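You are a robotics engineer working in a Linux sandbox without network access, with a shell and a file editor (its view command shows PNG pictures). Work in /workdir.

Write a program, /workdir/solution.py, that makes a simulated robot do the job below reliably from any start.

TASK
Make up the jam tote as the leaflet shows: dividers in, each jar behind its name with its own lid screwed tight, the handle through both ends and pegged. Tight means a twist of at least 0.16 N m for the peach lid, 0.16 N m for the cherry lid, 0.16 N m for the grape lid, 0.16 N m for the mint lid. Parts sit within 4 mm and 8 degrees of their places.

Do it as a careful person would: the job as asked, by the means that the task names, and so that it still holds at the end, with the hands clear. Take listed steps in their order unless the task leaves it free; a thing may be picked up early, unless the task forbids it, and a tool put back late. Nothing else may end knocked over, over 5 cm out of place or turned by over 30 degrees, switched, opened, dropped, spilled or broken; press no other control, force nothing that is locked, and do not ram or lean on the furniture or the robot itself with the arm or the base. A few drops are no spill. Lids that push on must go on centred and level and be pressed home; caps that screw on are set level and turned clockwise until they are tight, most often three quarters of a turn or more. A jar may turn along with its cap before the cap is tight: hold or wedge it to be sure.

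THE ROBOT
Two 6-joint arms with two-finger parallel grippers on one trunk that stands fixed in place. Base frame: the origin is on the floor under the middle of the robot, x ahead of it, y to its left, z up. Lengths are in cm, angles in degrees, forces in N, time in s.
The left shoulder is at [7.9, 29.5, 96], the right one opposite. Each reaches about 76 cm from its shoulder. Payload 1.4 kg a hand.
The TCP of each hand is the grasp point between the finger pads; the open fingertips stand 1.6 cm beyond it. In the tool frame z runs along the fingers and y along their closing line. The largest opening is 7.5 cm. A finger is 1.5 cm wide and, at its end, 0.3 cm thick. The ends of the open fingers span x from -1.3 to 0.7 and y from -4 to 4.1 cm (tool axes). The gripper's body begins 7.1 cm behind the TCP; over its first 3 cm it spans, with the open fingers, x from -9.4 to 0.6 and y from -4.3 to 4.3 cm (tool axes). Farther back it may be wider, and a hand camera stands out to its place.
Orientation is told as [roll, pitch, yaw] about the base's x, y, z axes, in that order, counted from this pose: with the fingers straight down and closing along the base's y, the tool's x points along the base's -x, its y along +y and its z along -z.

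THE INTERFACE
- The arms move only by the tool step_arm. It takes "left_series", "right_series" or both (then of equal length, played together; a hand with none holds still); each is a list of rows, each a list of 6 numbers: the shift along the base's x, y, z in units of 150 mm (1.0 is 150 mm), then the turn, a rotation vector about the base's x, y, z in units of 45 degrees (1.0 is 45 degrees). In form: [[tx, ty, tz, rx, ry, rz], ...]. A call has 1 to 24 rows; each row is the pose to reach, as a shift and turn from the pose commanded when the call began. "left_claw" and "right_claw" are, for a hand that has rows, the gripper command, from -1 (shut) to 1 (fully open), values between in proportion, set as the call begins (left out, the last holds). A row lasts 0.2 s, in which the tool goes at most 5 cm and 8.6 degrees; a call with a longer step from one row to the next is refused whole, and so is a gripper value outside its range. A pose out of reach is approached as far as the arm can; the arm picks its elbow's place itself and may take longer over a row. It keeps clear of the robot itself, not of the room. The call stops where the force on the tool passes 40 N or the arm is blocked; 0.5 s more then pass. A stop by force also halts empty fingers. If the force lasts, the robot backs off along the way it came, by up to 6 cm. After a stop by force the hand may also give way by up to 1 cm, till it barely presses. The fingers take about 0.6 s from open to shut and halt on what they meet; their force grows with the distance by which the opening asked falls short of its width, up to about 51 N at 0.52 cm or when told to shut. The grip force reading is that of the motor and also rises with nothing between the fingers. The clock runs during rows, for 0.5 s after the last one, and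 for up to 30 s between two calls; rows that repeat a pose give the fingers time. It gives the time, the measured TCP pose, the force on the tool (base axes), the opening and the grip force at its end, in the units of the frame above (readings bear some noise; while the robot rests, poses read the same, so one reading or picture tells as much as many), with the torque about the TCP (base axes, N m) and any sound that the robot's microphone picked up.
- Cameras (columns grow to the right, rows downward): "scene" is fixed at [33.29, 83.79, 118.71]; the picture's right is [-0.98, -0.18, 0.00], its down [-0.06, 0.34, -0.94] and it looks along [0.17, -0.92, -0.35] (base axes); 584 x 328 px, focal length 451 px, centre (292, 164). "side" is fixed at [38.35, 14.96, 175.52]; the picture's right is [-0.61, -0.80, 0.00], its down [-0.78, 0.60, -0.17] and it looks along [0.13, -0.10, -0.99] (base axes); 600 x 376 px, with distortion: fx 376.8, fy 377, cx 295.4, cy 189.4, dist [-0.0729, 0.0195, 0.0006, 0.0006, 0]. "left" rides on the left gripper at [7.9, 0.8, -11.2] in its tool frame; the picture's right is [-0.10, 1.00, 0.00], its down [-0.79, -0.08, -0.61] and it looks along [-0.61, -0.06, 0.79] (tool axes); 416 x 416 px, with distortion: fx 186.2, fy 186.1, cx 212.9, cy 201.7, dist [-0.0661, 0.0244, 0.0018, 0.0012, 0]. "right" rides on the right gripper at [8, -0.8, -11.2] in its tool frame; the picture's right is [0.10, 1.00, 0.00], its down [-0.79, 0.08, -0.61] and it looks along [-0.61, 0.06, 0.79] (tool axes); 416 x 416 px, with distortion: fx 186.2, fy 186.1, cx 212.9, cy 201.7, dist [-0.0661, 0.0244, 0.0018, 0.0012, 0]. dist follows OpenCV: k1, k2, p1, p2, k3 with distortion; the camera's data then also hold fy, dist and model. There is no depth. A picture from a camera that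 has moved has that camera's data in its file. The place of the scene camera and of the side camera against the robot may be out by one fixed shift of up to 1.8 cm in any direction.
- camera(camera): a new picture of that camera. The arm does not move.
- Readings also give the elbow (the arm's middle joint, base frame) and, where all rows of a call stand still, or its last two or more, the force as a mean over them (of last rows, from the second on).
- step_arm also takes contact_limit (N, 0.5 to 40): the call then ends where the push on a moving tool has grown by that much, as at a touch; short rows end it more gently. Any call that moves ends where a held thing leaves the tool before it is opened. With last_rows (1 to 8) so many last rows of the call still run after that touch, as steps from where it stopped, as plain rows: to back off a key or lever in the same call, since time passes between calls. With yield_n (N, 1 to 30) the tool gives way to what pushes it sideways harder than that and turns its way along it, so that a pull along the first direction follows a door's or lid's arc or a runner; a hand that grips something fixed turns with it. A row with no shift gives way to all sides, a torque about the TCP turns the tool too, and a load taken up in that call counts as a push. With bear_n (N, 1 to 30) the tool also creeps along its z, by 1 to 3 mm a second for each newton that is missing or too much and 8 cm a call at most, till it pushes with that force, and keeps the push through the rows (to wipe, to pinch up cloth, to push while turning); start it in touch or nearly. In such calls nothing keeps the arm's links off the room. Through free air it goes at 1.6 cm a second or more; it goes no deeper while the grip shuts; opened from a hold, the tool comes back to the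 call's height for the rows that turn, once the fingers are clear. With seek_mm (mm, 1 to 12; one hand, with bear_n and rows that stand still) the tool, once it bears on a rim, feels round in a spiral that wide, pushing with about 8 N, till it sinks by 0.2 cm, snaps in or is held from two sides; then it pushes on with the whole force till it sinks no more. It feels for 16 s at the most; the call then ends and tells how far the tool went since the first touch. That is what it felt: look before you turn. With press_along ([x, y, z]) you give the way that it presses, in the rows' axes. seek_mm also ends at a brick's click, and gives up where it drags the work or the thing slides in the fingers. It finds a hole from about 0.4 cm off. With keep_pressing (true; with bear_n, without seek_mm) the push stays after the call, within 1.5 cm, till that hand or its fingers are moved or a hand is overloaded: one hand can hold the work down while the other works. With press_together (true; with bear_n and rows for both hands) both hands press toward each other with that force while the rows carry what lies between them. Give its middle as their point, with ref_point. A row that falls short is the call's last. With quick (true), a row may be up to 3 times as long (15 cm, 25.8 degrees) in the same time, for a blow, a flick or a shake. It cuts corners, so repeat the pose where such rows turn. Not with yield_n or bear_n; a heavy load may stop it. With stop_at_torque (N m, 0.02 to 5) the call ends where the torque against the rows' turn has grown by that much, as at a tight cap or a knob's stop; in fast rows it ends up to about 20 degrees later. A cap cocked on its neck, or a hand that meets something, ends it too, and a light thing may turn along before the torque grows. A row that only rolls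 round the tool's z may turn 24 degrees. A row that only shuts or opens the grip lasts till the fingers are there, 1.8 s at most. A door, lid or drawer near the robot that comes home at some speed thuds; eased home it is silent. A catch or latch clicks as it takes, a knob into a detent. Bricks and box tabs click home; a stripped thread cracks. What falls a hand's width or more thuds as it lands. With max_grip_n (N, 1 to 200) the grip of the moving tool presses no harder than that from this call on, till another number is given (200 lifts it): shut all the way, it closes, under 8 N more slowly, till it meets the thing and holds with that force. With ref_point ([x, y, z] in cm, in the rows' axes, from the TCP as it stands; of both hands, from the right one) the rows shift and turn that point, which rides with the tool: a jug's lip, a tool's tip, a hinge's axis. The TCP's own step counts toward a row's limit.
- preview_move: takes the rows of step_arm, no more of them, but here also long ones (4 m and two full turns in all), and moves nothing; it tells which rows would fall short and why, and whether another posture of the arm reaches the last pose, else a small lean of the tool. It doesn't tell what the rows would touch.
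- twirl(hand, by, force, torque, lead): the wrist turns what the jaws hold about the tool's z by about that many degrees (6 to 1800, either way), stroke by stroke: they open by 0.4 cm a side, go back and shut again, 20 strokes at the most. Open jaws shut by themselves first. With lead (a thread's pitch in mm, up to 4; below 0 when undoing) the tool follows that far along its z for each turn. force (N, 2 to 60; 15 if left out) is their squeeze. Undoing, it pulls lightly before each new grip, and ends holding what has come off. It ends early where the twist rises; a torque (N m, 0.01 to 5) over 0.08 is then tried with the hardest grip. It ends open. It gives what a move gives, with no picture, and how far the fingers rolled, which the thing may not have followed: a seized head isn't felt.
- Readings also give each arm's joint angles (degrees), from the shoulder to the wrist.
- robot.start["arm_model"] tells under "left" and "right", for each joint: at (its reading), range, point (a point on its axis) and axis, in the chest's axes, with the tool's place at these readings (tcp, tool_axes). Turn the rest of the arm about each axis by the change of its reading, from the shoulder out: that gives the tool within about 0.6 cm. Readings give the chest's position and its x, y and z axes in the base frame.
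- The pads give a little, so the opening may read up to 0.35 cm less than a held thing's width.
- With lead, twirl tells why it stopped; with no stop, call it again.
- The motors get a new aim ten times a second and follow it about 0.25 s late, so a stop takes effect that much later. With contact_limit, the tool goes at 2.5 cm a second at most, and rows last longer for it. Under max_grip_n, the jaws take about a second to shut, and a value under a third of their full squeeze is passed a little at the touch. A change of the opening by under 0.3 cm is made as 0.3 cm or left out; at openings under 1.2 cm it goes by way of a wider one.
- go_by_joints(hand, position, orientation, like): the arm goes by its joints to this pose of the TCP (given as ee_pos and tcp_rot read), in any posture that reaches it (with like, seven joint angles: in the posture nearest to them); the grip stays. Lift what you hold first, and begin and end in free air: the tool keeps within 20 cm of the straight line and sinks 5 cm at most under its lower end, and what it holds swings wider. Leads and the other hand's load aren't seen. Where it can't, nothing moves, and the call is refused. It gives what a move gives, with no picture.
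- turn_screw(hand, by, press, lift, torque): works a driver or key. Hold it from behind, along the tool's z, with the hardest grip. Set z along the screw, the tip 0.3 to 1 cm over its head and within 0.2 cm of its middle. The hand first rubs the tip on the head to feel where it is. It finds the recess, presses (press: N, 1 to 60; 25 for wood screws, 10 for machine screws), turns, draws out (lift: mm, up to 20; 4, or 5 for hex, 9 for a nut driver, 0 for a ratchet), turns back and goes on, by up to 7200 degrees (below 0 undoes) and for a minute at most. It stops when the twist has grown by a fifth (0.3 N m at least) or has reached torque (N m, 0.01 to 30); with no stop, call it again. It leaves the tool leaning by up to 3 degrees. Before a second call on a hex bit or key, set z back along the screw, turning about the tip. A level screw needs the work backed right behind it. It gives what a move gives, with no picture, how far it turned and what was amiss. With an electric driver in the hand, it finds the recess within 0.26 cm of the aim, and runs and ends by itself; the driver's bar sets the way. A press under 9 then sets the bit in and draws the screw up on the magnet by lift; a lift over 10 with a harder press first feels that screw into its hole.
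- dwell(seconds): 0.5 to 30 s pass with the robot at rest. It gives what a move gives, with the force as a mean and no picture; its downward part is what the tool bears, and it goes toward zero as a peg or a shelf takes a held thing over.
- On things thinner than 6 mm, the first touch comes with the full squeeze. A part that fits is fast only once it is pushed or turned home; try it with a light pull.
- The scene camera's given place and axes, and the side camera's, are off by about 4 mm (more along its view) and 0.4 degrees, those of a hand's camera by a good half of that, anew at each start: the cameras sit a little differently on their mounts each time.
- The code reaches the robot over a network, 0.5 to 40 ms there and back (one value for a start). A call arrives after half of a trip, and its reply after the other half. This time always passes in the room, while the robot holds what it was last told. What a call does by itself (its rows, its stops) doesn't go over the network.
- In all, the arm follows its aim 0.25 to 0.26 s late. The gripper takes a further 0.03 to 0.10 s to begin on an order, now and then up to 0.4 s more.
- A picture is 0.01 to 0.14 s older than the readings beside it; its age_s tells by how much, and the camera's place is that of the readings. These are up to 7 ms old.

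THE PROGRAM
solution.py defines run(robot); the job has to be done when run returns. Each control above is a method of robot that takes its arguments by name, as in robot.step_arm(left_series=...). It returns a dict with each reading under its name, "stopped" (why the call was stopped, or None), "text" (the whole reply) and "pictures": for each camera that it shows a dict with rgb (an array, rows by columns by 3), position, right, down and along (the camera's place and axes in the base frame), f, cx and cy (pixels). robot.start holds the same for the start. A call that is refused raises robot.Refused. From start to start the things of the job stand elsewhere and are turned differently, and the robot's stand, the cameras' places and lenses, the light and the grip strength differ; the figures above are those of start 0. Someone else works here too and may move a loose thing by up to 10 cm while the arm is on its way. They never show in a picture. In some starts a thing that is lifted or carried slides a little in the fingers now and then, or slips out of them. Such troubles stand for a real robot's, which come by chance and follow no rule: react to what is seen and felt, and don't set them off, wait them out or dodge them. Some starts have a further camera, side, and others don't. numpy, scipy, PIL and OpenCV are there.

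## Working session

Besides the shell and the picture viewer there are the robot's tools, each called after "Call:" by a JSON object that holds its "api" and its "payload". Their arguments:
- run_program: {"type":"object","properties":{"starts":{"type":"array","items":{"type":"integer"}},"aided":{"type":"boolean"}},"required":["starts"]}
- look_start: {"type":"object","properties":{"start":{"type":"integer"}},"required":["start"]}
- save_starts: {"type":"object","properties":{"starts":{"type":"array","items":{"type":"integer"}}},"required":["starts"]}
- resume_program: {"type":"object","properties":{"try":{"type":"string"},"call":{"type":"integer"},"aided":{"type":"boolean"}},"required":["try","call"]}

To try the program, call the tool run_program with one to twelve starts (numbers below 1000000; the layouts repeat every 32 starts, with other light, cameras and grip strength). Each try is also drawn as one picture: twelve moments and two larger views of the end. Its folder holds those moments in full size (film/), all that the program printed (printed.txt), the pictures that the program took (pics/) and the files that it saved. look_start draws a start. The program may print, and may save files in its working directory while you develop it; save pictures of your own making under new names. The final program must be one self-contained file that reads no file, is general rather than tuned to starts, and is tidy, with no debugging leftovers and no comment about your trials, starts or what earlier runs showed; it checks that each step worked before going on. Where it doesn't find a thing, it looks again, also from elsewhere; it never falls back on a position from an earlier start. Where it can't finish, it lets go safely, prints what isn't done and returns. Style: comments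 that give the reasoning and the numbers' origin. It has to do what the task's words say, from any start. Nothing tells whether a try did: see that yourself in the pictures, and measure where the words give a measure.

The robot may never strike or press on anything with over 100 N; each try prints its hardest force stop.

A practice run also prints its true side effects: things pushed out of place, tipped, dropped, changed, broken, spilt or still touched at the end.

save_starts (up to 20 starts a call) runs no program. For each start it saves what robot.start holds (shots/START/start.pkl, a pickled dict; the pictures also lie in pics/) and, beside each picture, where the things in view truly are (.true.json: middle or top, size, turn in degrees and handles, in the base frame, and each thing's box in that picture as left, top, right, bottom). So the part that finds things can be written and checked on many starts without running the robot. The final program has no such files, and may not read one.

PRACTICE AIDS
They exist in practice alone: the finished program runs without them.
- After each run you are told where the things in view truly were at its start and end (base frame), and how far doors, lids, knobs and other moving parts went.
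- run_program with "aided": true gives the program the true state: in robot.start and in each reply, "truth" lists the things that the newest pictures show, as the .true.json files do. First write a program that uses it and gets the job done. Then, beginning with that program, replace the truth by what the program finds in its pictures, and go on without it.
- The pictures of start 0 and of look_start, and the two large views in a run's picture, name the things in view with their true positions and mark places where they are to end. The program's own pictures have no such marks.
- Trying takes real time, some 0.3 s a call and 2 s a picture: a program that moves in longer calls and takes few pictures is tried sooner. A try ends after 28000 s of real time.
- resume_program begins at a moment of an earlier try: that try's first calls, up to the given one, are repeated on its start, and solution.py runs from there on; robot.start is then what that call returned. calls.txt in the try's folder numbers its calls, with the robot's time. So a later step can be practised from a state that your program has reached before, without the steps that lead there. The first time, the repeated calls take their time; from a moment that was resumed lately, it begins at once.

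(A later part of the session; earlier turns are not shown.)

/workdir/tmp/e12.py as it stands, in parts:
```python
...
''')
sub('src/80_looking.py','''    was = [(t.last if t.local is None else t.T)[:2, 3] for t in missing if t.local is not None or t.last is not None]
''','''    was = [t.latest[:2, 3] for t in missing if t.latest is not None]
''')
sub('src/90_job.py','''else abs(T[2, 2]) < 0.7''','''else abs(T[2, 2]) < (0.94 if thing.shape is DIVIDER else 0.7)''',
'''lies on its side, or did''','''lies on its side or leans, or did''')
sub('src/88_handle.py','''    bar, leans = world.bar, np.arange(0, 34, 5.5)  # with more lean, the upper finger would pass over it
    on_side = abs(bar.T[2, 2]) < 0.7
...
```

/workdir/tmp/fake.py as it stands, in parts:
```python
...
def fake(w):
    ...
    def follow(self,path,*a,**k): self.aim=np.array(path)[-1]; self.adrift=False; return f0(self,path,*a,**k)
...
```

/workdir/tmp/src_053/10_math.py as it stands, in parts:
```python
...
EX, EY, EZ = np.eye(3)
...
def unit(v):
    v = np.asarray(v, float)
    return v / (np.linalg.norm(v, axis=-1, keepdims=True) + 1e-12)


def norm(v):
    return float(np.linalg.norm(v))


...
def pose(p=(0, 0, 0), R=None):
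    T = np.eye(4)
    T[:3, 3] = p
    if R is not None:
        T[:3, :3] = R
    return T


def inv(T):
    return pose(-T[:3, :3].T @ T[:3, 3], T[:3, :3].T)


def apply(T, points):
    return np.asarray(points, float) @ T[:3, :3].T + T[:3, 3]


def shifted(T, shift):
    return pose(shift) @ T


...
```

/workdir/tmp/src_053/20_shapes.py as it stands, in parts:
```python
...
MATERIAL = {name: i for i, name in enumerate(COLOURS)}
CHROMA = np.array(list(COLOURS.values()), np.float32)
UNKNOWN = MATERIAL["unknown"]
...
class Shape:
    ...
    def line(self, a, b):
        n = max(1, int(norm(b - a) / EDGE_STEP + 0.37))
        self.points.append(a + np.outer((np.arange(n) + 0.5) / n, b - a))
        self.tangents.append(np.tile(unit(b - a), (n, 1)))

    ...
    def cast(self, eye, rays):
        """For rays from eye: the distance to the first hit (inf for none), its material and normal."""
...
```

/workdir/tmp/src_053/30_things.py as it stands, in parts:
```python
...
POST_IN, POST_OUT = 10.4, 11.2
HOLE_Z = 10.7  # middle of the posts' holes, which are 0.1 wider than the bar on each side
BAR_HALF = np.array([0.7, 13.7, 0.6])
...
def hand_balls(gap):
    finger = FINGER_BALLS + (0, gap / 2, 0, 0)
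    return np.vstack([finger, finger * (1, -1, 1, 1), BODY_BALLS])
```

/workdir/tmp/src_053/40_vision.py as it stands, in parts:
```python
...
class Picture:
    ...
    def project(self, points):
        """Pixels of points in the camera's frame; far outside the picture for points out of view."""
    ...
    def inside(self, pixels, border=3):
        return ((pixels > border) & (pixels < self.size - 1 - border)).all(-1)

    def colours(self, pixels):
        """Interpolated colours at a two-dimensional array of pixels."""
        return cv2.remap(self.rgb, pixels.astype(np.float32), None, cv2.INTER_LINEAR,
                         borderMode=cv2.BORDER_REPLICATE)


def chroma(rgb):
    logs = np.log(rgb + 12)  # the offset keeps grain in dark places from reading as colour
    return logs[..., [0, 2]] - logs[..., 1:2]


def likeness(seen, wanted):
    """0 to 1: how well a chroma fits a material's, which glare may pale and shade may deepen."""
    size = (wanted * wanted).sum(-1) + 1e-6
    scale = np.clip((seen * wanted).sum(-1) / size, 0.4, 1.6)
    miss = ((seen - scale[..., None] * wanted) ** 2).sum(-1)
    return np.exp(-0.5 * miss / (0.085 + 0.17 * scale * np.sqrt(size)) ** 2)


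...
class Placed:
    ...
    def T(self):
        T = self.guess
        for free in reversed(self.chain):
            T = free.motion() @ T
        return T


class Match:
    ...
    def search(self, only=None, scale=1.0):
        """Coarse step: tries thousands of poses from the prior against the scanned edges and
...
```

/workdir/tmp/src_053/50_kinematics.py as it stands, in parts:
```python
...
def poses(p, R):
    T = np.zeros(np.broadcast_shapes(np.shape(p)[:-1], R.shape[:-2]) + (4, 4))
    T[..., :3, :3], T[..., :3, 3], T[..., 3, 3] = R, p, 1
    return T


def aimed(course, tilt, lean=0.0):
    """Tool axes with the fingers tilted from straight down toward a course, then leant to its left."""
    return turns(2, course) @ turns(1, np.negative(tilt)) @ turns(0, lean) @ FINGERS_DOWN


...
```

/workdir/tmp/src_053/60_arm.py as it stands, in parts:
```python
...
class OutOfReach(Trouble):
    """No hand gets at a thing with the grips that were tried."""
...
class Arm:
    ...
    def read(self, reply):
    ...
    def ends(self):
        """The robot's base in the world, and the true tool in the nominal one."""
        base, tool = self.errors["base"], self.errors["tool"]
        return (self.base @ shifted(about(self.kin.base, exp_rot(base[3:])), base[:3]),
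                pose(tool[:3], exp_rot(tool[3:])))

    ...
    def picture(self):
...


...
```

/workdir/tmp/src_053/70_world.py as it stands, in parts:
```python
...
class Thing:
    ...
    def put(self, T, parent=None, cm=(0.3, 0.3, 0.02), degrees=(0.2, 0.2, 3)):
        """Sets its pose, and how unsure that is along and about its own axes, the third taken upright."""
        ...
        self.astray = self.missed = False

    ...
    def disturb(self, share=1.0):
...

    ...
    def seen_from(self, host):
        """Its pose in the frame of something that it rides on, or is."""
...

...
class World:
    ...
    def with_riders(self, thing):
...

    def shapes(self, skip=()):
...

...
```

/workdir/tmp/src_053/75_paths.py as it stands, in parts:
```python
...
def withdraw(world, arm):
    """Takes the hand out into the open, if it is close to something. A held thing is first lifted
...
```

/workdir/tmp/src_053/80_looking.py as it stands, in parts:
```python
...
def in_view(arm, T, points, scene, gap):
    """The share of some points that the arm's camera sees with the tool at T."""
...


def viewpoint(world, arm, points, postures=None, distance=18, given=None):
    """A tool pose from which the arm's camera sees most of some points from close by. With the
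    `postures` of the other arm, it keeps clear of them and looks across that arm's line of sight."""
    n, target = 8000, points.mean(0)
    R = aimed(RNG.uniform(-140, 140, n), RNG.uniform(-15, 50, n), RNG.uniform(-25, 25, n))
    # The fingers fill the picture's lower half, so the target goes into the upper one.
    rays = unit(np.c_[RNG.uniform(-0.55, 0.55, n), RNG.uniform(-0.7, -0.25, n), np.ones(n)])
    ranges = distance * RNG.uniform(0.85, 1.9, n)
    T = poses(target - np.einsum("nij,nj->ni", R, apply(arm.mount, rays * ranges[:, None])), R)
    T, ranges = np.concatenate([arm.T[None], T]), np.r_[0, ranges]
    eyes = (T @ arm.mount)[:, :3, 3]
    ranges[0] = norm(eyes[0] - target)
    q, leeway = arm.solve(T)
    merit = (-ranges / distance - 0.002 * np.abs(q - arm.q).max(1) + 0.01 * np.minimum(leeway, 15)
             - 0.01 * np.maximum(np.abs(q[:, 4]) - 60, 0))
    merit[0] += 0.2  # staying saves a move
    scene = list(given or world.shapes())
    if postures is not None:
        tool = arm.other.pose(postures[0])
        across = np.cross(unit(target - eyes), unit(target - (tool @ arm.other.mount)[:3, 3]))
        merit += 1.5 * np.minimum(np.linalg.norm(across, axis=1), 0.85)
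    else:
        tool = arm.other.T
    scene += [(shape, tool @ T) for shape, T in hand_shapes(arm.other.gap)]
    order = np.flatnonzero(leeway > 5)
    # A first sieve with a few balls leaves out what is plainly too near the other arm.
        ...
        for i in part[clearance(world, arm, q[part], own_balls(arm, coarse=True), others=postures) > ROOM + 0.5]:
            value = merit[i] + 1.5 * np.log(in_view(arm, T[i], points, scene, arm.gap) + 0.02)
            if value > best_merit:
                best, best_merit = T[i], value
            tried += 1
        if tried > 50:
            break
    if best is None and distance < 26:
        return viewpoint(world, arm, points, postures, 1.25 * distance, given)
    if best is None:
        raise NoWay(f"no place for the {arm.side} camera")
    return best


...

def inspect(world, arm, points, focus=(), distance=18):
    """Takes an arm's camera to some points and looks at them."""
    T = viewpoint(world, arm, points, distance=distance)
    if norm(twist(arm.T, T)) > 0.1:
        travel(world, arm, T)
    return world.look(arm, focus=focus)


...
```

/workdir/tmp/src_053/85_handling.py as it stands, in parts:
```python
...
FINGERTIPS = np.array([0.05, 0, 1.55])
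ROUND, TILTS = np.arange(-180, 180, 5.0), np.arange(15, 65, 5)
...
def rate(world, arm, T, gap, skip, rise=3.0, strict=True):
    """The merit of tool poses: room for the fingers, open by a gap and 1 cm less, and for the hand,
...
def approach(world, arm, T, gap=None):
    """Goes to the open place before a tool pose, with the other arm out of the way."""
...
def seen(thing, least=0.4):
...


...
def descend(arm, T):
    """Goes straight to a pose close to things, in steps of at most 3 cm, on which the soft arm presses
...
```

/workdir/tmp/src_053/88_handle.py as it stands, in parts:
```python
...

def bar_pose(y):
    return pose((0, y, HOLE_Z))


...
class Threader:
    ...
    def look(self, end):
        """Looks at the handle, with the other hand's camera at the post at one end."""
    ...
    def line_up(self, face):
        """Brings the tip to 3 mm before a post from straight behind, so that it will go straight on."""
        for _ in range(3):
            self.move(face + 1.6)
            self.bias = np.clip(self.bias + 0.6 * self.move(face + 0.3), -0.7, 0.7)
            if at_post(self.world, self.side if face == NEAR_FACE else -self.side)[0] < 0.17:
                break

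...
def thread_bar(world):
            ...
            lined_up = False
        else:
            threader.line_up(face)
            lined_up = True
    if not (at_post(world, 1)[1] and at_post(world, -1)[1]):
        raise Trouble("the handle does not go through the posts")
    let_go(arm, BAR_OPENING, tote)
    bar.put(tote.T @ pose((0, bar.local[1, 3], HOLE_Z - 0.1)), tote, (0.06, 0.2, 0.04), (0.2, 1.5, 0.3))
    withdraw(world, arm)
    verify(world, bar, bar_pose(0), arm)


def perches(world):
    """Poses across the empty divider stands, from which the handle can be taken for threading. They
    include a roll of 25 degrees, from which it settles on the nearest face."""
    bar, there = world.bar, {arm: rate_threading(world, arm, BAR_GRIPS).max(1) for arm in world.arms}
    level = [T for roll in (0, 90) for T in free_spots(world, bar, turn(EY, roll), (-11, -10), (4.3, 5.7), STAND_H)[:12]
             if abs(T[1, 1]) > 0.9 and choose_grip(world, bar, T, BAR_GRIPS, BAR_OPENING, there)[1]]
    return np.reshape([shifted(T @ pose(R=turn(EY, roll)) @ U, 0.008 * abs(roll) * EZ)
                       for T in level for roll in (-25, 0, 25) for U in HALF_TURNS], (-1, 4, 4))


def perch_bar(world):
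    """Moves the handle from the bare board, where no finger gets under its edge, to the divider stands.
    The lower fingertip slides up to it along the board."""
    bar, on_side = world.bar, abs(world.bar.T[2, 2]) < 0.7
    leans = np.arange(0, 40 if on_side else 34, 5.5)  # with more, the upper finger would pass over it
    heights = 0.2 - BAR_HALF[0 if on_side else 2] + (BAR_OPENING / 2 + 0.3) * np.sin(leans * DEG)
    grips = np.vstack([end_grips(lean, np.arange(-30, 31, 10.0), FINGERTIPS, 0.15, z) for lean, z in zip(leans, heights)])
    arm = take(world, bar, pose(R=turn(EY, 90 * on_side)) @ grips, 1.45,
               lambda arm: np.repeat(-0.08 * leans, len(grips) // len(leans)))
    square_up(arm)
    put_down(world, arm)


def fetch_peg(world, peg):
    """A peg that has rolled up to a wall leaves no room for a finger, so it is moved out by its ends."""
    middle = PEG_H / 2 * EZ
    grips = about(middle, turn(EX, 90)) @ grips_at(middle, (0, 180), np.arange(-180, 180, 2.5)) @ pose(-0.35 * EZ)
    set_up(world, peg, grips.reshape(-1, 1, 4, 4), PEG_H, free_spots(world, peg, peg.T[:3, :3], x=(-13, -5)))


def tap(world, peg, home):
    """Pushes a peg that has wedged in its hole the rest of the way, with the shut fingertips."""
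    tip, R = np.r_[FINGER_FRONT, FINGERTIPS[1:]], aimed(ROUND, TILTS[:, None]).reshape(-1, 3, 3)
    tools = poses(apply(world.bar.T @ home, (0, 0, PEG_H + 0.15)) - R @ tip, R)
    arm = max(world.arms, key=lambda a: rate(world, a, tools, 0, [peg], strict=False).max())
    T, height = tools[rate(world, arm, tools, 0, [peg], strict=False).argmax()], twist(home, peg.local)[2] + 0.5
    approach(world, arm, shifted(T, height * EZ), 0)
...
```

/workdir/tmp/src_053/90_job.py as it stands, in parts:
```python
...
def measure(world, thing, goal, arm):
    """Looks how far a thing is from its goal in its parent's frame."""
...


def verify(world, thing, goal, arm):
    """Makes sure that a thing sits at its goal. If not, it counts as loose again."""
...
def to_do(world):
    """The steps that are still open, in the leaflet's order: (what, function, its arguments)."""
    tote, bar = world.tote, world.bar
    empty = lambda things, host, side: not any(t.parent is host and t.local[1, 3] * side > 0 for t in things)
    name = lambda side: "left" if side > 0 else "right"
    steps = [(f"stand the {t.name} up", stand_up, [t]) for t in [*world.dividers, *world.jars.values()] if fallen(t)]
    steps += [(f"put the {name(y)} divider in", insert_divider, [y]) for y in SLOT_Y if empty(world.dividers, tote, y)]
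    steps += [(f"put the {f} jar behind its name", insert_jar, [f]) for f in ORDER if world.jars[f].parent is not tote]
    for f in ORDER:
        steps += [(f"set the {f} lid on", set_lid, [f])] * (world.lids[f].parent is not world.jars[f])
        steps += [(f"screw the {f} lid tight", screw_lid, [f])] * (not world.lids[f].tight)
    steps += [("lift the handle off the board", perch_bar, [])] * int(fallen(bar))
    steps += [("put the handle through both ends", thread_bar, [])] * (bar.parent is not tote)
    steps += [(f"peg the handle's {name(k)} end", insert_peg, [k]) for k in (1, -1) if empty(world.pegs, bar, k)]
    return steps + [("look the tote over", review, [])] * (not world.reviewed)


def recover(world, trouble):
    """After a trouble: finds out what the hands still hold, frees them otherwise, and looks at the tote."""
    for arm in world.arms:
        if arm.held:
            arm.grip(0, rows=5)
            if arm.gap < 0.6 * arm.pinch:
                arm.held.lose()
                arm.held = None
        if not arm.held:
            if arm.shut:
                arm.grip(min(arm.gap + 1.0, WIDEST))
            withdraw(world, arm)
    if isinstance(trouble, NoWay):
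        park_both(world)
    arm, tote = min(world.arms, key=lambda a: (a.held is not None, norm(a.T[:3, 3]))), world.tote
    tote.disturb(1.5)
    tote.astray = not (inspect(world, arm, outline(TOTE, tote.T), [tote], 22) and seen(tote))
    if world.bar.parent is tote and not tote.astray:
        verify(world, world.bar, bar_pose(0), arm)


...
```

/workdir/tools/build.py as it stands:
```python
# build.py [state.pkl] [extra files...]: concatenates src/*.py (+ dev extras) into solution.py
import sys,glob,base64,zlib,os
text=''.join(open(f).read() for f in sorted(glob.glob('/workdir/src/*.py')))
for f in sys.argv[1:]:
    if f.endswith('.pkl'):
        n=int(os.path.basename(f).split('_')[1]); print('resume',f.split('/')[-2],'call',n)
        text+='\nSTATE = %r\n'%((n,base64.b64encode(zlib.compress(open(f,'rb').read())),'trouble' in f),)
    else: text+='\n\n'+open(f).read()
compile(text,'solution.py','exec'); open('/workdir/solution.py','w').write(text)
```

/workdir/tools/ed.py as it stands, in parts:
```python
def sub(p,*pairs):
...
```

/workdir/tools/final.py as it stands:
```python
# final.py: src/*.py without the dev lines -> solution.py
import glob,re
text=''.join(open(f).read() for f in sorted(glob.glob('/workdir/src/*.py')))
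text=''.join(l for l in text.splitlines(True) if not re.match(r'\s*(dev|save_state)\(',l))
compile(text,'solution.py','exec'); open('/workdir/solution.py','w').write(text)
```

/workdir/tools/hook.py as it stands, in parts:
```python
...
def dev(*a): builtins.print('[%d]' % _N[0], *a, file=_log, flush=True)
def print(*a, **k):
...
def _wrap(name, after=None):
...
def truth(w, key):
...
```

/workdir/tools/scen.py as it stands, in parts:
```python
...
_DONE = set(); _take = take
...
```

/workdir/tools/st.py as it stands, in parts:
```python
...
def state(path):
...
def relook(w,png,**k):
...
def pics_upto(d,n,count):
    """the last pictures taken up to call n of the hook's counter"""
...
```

```bash
cd /workdir && cat > tmp/e13.py <<'EOF'
import sys; sys.path.insert(0,'tools')
from ed import sub
sub('src/80_looking.py','''def viewpoint(world, arm, points, postures=None, distance=18, given=None):
    """A tool pose from which the arm's camera sees most of some points from close by. With the
    `postures` of the other arm, it keeps clear of them and looks across that arm's line of sight."""''',
'''def viewpoint(world, arm, points, postures=None, distance=18, given=None, square_to=None):
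    """A tool pose from which the arm's camera sees most of some points from close by, if asked square
    to a direction. With the `postures` of the other arm, it keeps clear of them and looks across that
    arm's line of sight."""''',
'''    scene = list(given or world.shapes())
''','''    if square_to is not None:
        merit -= 3 * np.maximum(np.abs(unit(target - eyes) @ square_to), 0.4)
    scene = list(given or world.shapes())
''','postures, 1.25 * distance, given)','postures, 1.25 * distance, given, square_to)',
'def inspect(world, arm, points, focus=(), distance=18):','def inspect(world, arm, points, focus=(), distance=18, square_to=None):',
'T = viewpoint(world, arm, points, distance=distance)','T = viewpoint(world, arm, points, distance=distance, square_to=square_to)')
sub('src/88_handle.py','''def bar_pose(y):''','''OFF_MIDDLE = 0.35  # a handle that has slid farther leaves no room for a peg's head beside the post


def bar_pose(y):''','''allows


OFF_MIDDLE''','''allows
OFF_MIDDLE''',
'''    withdraw(world, arm)
    verify(world, bar, bar_pose(0), arm)
''','''    withdraw(world, arm)
    check_bar(world, arm, side)


def end_patch(world, end):
    """Points beyond a post, among which the handle ends."""
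    ys, zs = np.meshgrid(end * (POST_OUT + np.arange(0.2, 5.5, 0.1)), HOLE_Z + np.arange(-0.5, 0.4, 0.2))
    return apply(world.tote.T, np.c_[0 * ys.ravel(), ys.ravel(), zs.ravel()])


def slide_merits(world, end, slides):
    """How well the handle's colour in the last picture bears out each of some places along the posts.
    Its edges would not tell, since nearly all of them run that way."""
    (picture, camera, hands), bar = world.views[-1], world.bar
    local, riders = apply(inv(camera), end_patch(world, end)), world.with_riders(bar)
    pixels, rest = picture.project(local), world.shapes(riders) + hands
    tint, behind = chroma(picture.colours(pixels[None]))[0], cast(rest, camera, unit(local))[1]
    other = np.maximum(0.4, (behind != UNKNOWN) * likeness(tint, CHROMA[behind]))
    gain = picture.inside(pixels) * (likeness(tint, CHROMA[MATERIAL[bar.colour]]) - other)
    scenes = [rest + [(t.shape, world.tote.T @ pose((0, y, HOLE_Z - 0.1)) @ t.seen_from(bar)) for t in riders] for y in slides]
    return np.array([gain @ (cast(scene, camera, unit(local))[1] == MATERIAL[bar.colour]) for scene in scenes])


def find_slide(world, arm, end):
    """A touch on the handle or its peg may slide it in the posts, so one end is looked at from the side."""
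    bar, tote = world.bar, world.tote
    if not inspect(world, arm, end_patch(world, end)[::7], [tote], square_to=tote.T[:3, 1]) or tote.astray:
        return
    slides = np.r_[bar.local[1, 3], np.arange(-2.4, 2.5, 0.15)]
    merits = slide_merits(world, end, slides)
    best = merits.argmax()
    dev('slide', end, slides[0], slides[best], merits[0], merits[best])
    if abs(slides[best] - slides[0]) > 0.3 and merits[best] > merits[0] + 4:  # about what 2 mm of its length gives
        bar.put(tote.T @ pose((0, slides[best], HOLE_Z - 0.1)), tote, (0.06, 0.2, 0.04), (0.2, 1.5, 0.3))
        world.look(arm, focus=[bar])


def check_bar(world, arm, end):
    """Makes sure that the handle lies in both posts, and notes how far along."""
    find_slide(world, arm, end)
    verify(world, world.bar, bar_pose(world.bar.local[1, 3]), arm)


def centre_bar(world):
    """Pushes the handle back by the end that stands out too far, with the shut fingertips."""
    bar, tote, balls = world.bar, world.tote, hand_balls(0)
    end, out = np.sign(bar.local[1, 3]), abs(bar.local[1, 3])
    R = aimed(ROUND, TILTS[:, None]).reshape(-1, 3, 3)
    spots = (balls[:, :3] - FINGERTIPS) @ R.transpose(0, 2, 1) - 0.25 * EZ
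    level = (np.abs(spots[..., ::2]) < BAR_HALF[::2] + balls[:, 3:]).all(-1)
    leads = np.where(level, balls[:, 3] - end * spots[..., 1], 0).max(1)  # the fingers touch this far ahead of their tips
    tools = poses(np.outer(end * (BAR_HALF[1] + leads), EY) - 0.25 * EZ - R @ FINGERTIPS, R)[leads < 0.7]
    touching = lambda y: tote.T @ bar_pose(end * y) @ tools
    merits = np.array([rate(world, arm, touching(out + 0.9), 0, [], 2, False) - 9 * (arm.held is not None)
                       + rate(world, arm, touching(0), 0, world.with_riders(bar), 0, False) for arm in world.arms])
    which, best = np.unravel_index(merits.argmax(), merits.shape)
    arm = world.arms[which]
    if merits.max() == -np.inf or arm.held:
        raise OutOfReach("no free hand gets at the handle's end")
    approach(world, arm, touching(out + 0.9)[best], 0)
    world.look(arm, focus=[tote])
    descend(arm, touching(out + 0.9)[best])
    pegged = any(peg.parent is bar and peg.local[1, 3] * end > 0 for peg in world.pegs)  # then the post stops it
    for y in (-0.15 * pegged, 0.9):
        arm.follow(arm.line(touching(y)[best], 0.5), free=False, hold=2)
    bar.put(tote.T @ pose((0, 0, HOLE_Z - 0.1)), tote, (0.06, 0.2, 0.04), (0.2, 1.5, 0.3))
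    tote.disturb(0.7)
    withdraw(world, arm)
    check_bar(world, arm, end)
''',
'''    for _ in range(3):
        if measure(world, peg, home, arm)[2] < 0.2 or not seen(peg):
            break
''','''    for taps in range(4):
        find_slide(world, arm, end)
        if measure(world, peg, home, arm)[2] < 0.2 or not seen(peg) or taps == 3:
            break
''')
sub('src/90_job.py','''    steps += [(f"peg the handle's {name(k)} end", insert_peg, [k]) for k in (1, -1) if empty(world.pegs, bar, k)]
''','''    pegging = [(f"peg the handle's {name(k)} end", insert_peg, [k]) for k in (1, -1) if empty(world.pegs, bar, k)]
    if pegging and bar.parent is tote and abs(bar.local[1, 3]) > OFF_MIDDLE:
        steps.append(("push the handle to the middle", centre_bar, []))
    steps += pegging
''','''        verify(world, world.bar, bar_pose(0), arm)
''','''        check_bar(world, arm, arm.sign)
''')
EOF
python3 tmp/e13.py && python3 tools/build.py tools/hook.py && cat > tmp/t10.py <<'EOF'
exec(open('/workdir/tmp/fake.py').read())
import time
S=np.arange(-2.4,2.5,0.15)
for s in (200,201,202,204,206,207,208,209,210):
    d='runs/046_start%d'%s; f=glob.glob(d+'/state_*peg-the-handles-right*')[0]; n=int(f.split('state_')[1][:4]); out=[]
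    for png in pics_upto(d,n+4,5):
        w=state(f)
        if not relook(w,png,focus=[w.tote]): continue
        cam=w.views[-1][1]
        for end in (1,-1):
            P=end_patch(w,end); arm=getattr(w,png.split('_')[-1][:-4]); v=in_view(arm,arm.T,P[::7],w.shapes(w.with_riders(w.bar)),arm.gap)
            if v<0.8: continue
            t=time.time(); m=slide_merits(w,end,S); 
            out.append('%+d c%.1f y%.2f>%.2f m%.0f/%.0f'%(end,abs(unit(P.mean(0)-cam[:3,3])[1]),w.bar.local[1,3],S[m.argmax()],np.interp(w.bar.local[1,3],S,m),m.max()))
    print(s,' | '.join(out),'%.1fs'%(time.time()-t))
EOF
OMP_NUM_THREADS=1 timeout 120 python3 tmp/t10.py 2>&1 | tail -20
```

```text
200 -1 c0.3 y-0.15>-0.15 m24/24 | -1 c0.8 y-0.15>0.45 m8/18 | -1 c0.3 y-0.15>-0.15 m26/26 | -1 c0.2 y-0.15>-0.15 m35/35 0.1s
201 -1 c0.2 y-0.09>-0.30 m38/39 | +1 c1.0 y-0.11>-2.40 m79/79 | -1 c0.9 y-0.11>0.15 m62/63 | -1 c0.2 y-0.09>-0.30 m39/40 | +1 c0.2 y-0.15>-0.30 m38/39 | -1 c0.3 y-0.10>-2.40 m54/67 0.1s
202 -1 c0.4 y-0.02>-2.40 m18/18 | -1 c0.0 y-0.01>-0.00 m23/23 | -1 c0.4 y-0.01>-0.15 m17/17 0.6s
204 -1 c0.0 y-0.08>-0.00 m23/24 | -1 c0.5 y-0.08>-0.00 m25/28 | +1 c0.3 y-0.04>-0.15 m32/33 0.3s
206 -1 c0.2 y-0.05>-0.00 m53/54 | -1 c0.4 y-0.05>-2.40 m49/78 0.1s
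207 -1 c0.7 y0.01>0.15 m7/10 | -1 c0.2 y-0.03>-0.00 m44/45 0.1s
208 -1 c0.3 y0.05>-0.00 m29/30 | -1 c0.1 y0.05>-0.00 m20/22 | -1 c0.3 y0.05>-0.00 m27/27 0.6s
209 -1 c0.5 y0.13>0.15 m21/21 | -1 c0.1 y0.12>-0.00 m12/14 | -1 c0.5 y0.13>0.15 m21/22 | +1 c0.4 y0.13>0.15 m27/27 | -1 c0.3 y0.11>-0.00 m35/36 0.1s
210 -1 c0.1 y-0.13>-2.40 m51/55 | -1 c0.4 y-0.16>-0.30 m52/53 0.1s
```

```bash
cd /workdir && cat > tmp/t11.py <<'EOF'
exec(open('/workdir/tmp/fake.py').read())
import time
for s in (200,202,206,210):
    for y,f in ((1.1,'peg-the-handles-left'),(-1.0,'put-the-handle')):
        w=state('runs/046_start%d/state_*%s*'%(s,f)); fake(w); t=time.time(); w.bar.local[1,3]=y
        slide_merits=lambda w,e,S:0*S
        _d=descend
        def descend(arm,T,_d=_d): print('  ',arm.side,'tool z',T[:3,2].round(2),'tip',apply(inv(w.tote.T)@T,FINGERTIPS).round(2)); _d(arm,T)
        _f=find_slide
        def find_slide(w,arm,end,_f=_f):
            inspect(w,arm,end_patch(w,end)[::7],[w.tote],square_to=w.tote.T[:3,1]); v=end_patch(w,end).mean(0)-(arm.T@arm.mount)[:3,3]; print('   view',unit(v).round(2),round(norm(v)))
        try: print(s,y,to_do(w)[0][0]); centre_bar(w); find_slide(w,w.left if y<0 else w.right,-np.sign(y))
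        except Trouble as e: print('TR',e)
        descend=_d; find_slide=_f; print('   %.1fs'%(time.time()-t))
EOF
sleep 3; OMP_NUM_THREADS=1 timeout 120 python3 tmp/t11.py 2>&1 | grep -v "^verify" | tail -44
```

```text
200 1.1 push the handle to the middle
   left tool z [ 0.53 -0.21 -0.82] tip [ 0.   16.18 10.45]
   view [ 0.73 -0.4  -0.55] 17
   view [ 0.69  0.09 -0.71] 15
   1.0s
200 -1.0 push the handle to the middle
   right tool z [ 0.49  0.07 -0.87] tip [  0.   -16.03  10.45]
   view [ 0.77  0.2  -0.61] 17
   view [ 0.63  0.08 -0.77] 15
   0.9s
202 1.1 push the handle to the middle
   left tool z [ 0.58 -0.27 -0.77] tip [-0.   16.17 10.45]
   view [ 0.85 -0.25 -0.47] 16
   view [ 0.67  0.02 -0.74] 16
   0.9s
202 -1.0 push the handle to the middle
   right tool z [ 0.49  0.04 -0.87] tip [ -0.   -16.06  10.45]
   view [ 0.77  0.17 -0.62] 17
   view [ 0.8   0.04 -0.6 ] 15
   0.9s
206 1.1 push the handle to the middle
   left tool z [ 0.48 -0.13 -0.87] tip [-0.   16.17 10.45]
   view [ 0.73 -0.31 -0.61] 17
   view [ 0.68  0.1  -0.73] 15
   0.9s
206 -1.0 push the handle to the middle
   right tool z [ 0.53  0.2  -0.82] tip [  0.   -16.08  10.45]
   view [ 0.75  0.37 -0.55] 17
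   view [ 0.78  0.12 -0.61] 15
   0.9s
210 1.1 push the handle to the middle
   left tool z [ 0.48 -0.13 -0.87] tip [-0.   16.17 10.45]
   view [ 0.73 -0.29 -0.61] 17
   view [ 0.49  0.27 -0.83] 15
   1.0s
210 -1.0 push the handle to the middle
   right tool z [ 0.81  0.3  -0.5 ] tip [  0.   -15.98  10.45]
   view [ 0.57  0.36 -0.74] 15
   view [ 0.52  0.33 -0.79] 17
   0.9s
```

```bash
cd /workdir && cat > tmp/e14.py <<'EOF'
import sys; sys.path.insert(0,'tools')
from ed import sub
sub('src/88_handle.py','''    other = np.maximum(0.4, (behind != UNKNOWN) * likeness(tint, CHROMA[behind]))
    gain = picture.inside(pixels) * (likeness(tint, CHROMA[MATERIAL[bar.colour]]) - other)
''','''    counts = picture.inside(pixels) & (behind == MATERIAL["board"])  # the room beyond it may be brown too
    gain = counts * (likeness(tint, CHROMA[MATERIAL[bar.colour]]) - np.maximum(likeness(tint, CHROMA[behind]), 0.2))
''')
sub('src/80_looking.py','''        merit -= 3 * np.maximum(np.abs(unit(target - eyes) @ square_to), 0.4)
''','''        sight = unit(target - eyes)
        merit -= 3 * np.maximum(np.abs(sight @ square_to), 0.4) + 5 * np.maximum(sight[:, 2], -0.68)
''','''if asked square
    to a direction. With the `postures` of the other arm, it keeps clear of them and looks across that
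    arm's line of sight."""''','''if asked from
    above and square to a direction. With the `postures` of the other arm, it keeps clear of them and
    looks across that arm's line of sight."""''')
EOF
python3 tmp/e14.py && python3 tools/build.py tools/hook.py && sed -i "s/out.append('%+d c%.1f y/m=m-1e-3*np.abs(S-w.bar.local[1,3]); out.append('%+d z%.1f c%.1f y/; s/%(end,abs(unit/%(end,unit(P.mean(0)-cam[:3,3])[2],abs(unit/" tmp/t10.py && OMP_NUM_THREADS=1 timeout 120 python3 tmp/t10.py 2>&1 | tail -20;  OMP_NUM_THREADS=1 timeout 120 python3 tmp/t11.py 2>&1 | grep "view" | tr -d '\n'; echo; grep -n "^BOARD" src/30_things.py; cat tools/scen.py | head -30
cat > tmp/x_slide.py <<'EOF'
import re
_to_do=to_do
def to_do(world): return [s for s in _to_do(world) if re.search('handle',s[0])]
for _n in ('tap', 'fetch_peg', 'centre_bar', 'find_slide'): _wrap(_n)
_fs=find_slide
def find_slide(world, arm, end): _fs(world, arm, end); truth(world, 'handle')
_lg=let_go; _DONE=[]
def let_go(arm, gap, parent):
    w=_W[0]; mode=int(abs(w.robot.start['left_ee_pos'][1])*1000+abs(w.robot.start['right_ee_pos'][0])*100)%4
    T=arm.held.T; thing=arm.held
    if not _DONE and (thing is w.bar and parent is w.tote and mode==0 or thing in w.pegs and parent is w.bar and mode in (1,2)):
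        _DONE.append(1); d=np.sign((inv(w.tote.T)@arm.T)[1,3])*(0.9 if mode<2 else 1.5); dev('SCEN slide',mode,thing.name,d)
        arm.follow(arm.line(shifted(arm.T,d*w.tote.T[:3,1]),0.5),free=False,hold=2); _lg(arm,gap,parent); thing.put(T,parent,[0.15]*3,[2]*3)
    else: _lg(arm,gap,parent)
_run2=run
def run(robot): _run2(robot); raise SystemExit('practice scenario, not a whole program')
EOF
python3 tools/build.py tools/hook.py tmp/x_slide.py; python3 -c "
import pickle
for s in range(32):
    r=pickle.load(open('/workdir/shots/%d/start.pkl'%s,'rb')); print(s,int(abs(r['left_ee_pos'][1])*1000+abs(r['right_ee_pos'][0])*100)%4,end='; ')"
```

```text
200 -1 z-0.7 c0.3 y-0.15>-0.15 m41/41 | -1 z-0.5 c0.8 y-0.15>0.75 m1/7 | -1 z-0.7 c0.3 y-0.15>-0.15 m42/42 | -1 z-0.5 c0.2 y-0.15>-0.15 m31/31 0.1s
201 -1 z-0.4 c0.2 y-0.09>-0.15 m-0/-0 | +1 z-0.0 c1.0 y-0.11>-0.15 m-0/-0 | -1 z-0.0 c0.9 y-0.11>-0.15 m-0/-0 | -1 z-0.4 c0.2 y-0.09>-0.15 m-0/-0 | +1 z-0.5 c0.2 y-0.15>-0.30 m51/52 | -1 z-0.3 c0.3 y-0.10>-0.15 m-0/-0 0.1s
202 -1 z-0.3 c0.4 y-0.02>-0.00 m-0/-0 | -1 z-1.0 c0.0 y-0.01>0.15 m34/35 | -1 z-0.3 c0.4 y-0.01>-0.00 m-0/-0 0.6s
204 -1 z-1.0 c0.0 y-0.08>-0.00 m35/36 | -1 z-0.5 c0.5 y-0.08>-0.00 m40/42 | +1 z-0.5 c0.3 y-0.04>-0.15 m21/22 0.3s
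206 -1 z0.2 c0.2 y-0.05>-0.00 m-0/-0 | -1 z-0.4 c0.4 y-0.05>-0.00 m-0/-0 0.1s
207 -1 z-0.6 c0.7 y0.01>-0.00 m-0/-0 | -1 z-0.7 c0.2 y-0.03>-0.00 m64/65 0.1s
208 -1 z-0.4 c0.3 y0.05>-0.00 m-0/-0 | -1 z-1.0 c0.1 y0.05>-0.00 m14/16 | -1 z-0.4 c0.3 y0.05>-0.00 m-0/-0 0.6s
209 -1 z-0.3 c0.5 y0.13>0.15 m-0/-0 | -1 z-1.0 c0.1 y0.12>-0.00 m13/14 | -1 z-0.3 c0.5 y0.13>0.15 m-0/-0 | +1 z-0.4 c0.4 y0.13>0.15 m-0/-0 | -1 z-0.5 c0.3 y0.11>0.15 m-0/-0 0.1s
210 -1 z-0.1 c0.1 y-0.13>-0.15 m-0/-0 | -1 z-0.4 c0.4 y-0.16>-0.15 m-0/-0 0.1s
   view [ 0.7  -0.12 -0.7 ] 16   view [ 0.69  0.09 -0.71] 15   view [ 0.64  0.17 -0.75] 16   view [ 0.63  0.08 -0.77] 15   view [ 0.63 -0.08 -0.77] 17   view [ 0.67  0.02 -0.74] 16   view [ 0.64 -0.09 -0.77] 16   view [ 0.65 -0.13 -0.74] 16   view [ 0.59 -0.37 -0.72] 16   view [ 0.68  0.1  -0.73] 15   view [ 0.62  0.16 -0.77] 15   view [ 0.57 -0.33 -0.75] 16   view [ 0.64 -0.09 -0.76] 16   view [ 0.49  0.27 -0.83] 15   view [ 0.57  0.36 -0.74] 15   view [ 0.52  0.33 -0.79] 17
# practice scenarios: mishaps made on purpose, named in the variant's regex
def _spec(world):
    st = world.robot.start; k = np.r_[st['left_ee_pos'], st['right_ee_pos']]
    return _V[min(_V, key=lambda v: norm(k - v))]
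_DONE = set(); _take = take
def take(world, thing, *a):
    arm = _take(world, thing, *a)
    for kind, name in re.findall(r'(DROP|TIP|FAR)=([\w ]+)', _spec(world)):
        if name in thing.name and name not in _DONE:
            _DONE.add(name); rng = np.random.default_rng(int(1000 * abs(arm.T[0, 3])))
            spots = free_spots(world, thing, np.eye(3), x=(-13, 8), count=6000)
            spots = spots[np.argsort(np.linalg.norm(spots[:, :2, 3] - thing.T[:2, 3], axis=1))[:60 + 400 * (kind == 'TIP')]]
            for i in range(300):
                p = spots[rng.integers(len(spots)), :3, 3] if len(spots) else thing.T[:3, 3]
                way = np.r_[(p - thing.T[:3, 3])[:2], 4.5 - thing.T[2, 3] + rng.uniform(0, 2)]
                if kind == 'FAR': way = np.r_[rng.uniform(2, 3.5) * (-1) ** (i // 100 + ('NEAR' in _spec(world))) - 0.7, 0, 0]
                T = shifted(arm.T, way)
                axis = unit(rng.normal(size=3) * (1, 1, 0)) if kind == 'TIP' else unit(np.cross(arm.T[:3, 1], EZ))
                T = about(T[:3, 3], turn(axis, rng.choice([-1, 1]) * dict(DROP=20, TIP=60, FAR=0)[kind])) @ T
                if rate(world, arm, T[None], arm.gap, [], strict=False)[0] > -np.inf and clearance(world, arm, arm.solve(T[None])[0], own_balls(arm))[0] > 0.8: break
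            travel(world, arm, T); dev('SCEN drop at', thing.T[:3, 3], angle(thing.T[:3, 2], EZ))
            held, arm.held = arm.held, None; arm.grip(min(arm.gap + 2.5, WIDEST)); arm.held = held
            raise Trouble('(practice) dropped the ' + thing.name)
    return arm
_measure = measure
def measure(world, thing, goal, arm):
    m = _measure(world, thing, goal, arm)
    if 'TAP' in _spec(world) and thing.shape is PEG and ('t', id(thing)) not in _DONE:
        _DONE.add(('t', id(thing))); return m + 0.5 * EZ
    return m
0 3; 1 1; 2 2; 3 0; 4 3; 5 2; 6 3; 7 1; 8 2; 9 0; 10 2; 11 1; 12 3; 13 3; 14 3; 15 1; 16 0; 17 1; 18 1; 19 1; 20 0; 21 1; 22 0; 23 2; 24 3; 25 0; 26 0; 27 3; 28 3; 29 2; 30 1; 31 3; 
```

```bash
cd /workdir && python3 - <<'EOF'
import sys; sys.path.insert(0,'tools')
from ed import sub
sub('src/88_handle.py','merits[0] + 4:','merits[0] + 7:')
EOF
python3 tools/build.py tools/hook.py tmp/x_slide.py
```

```text
(no output)
```

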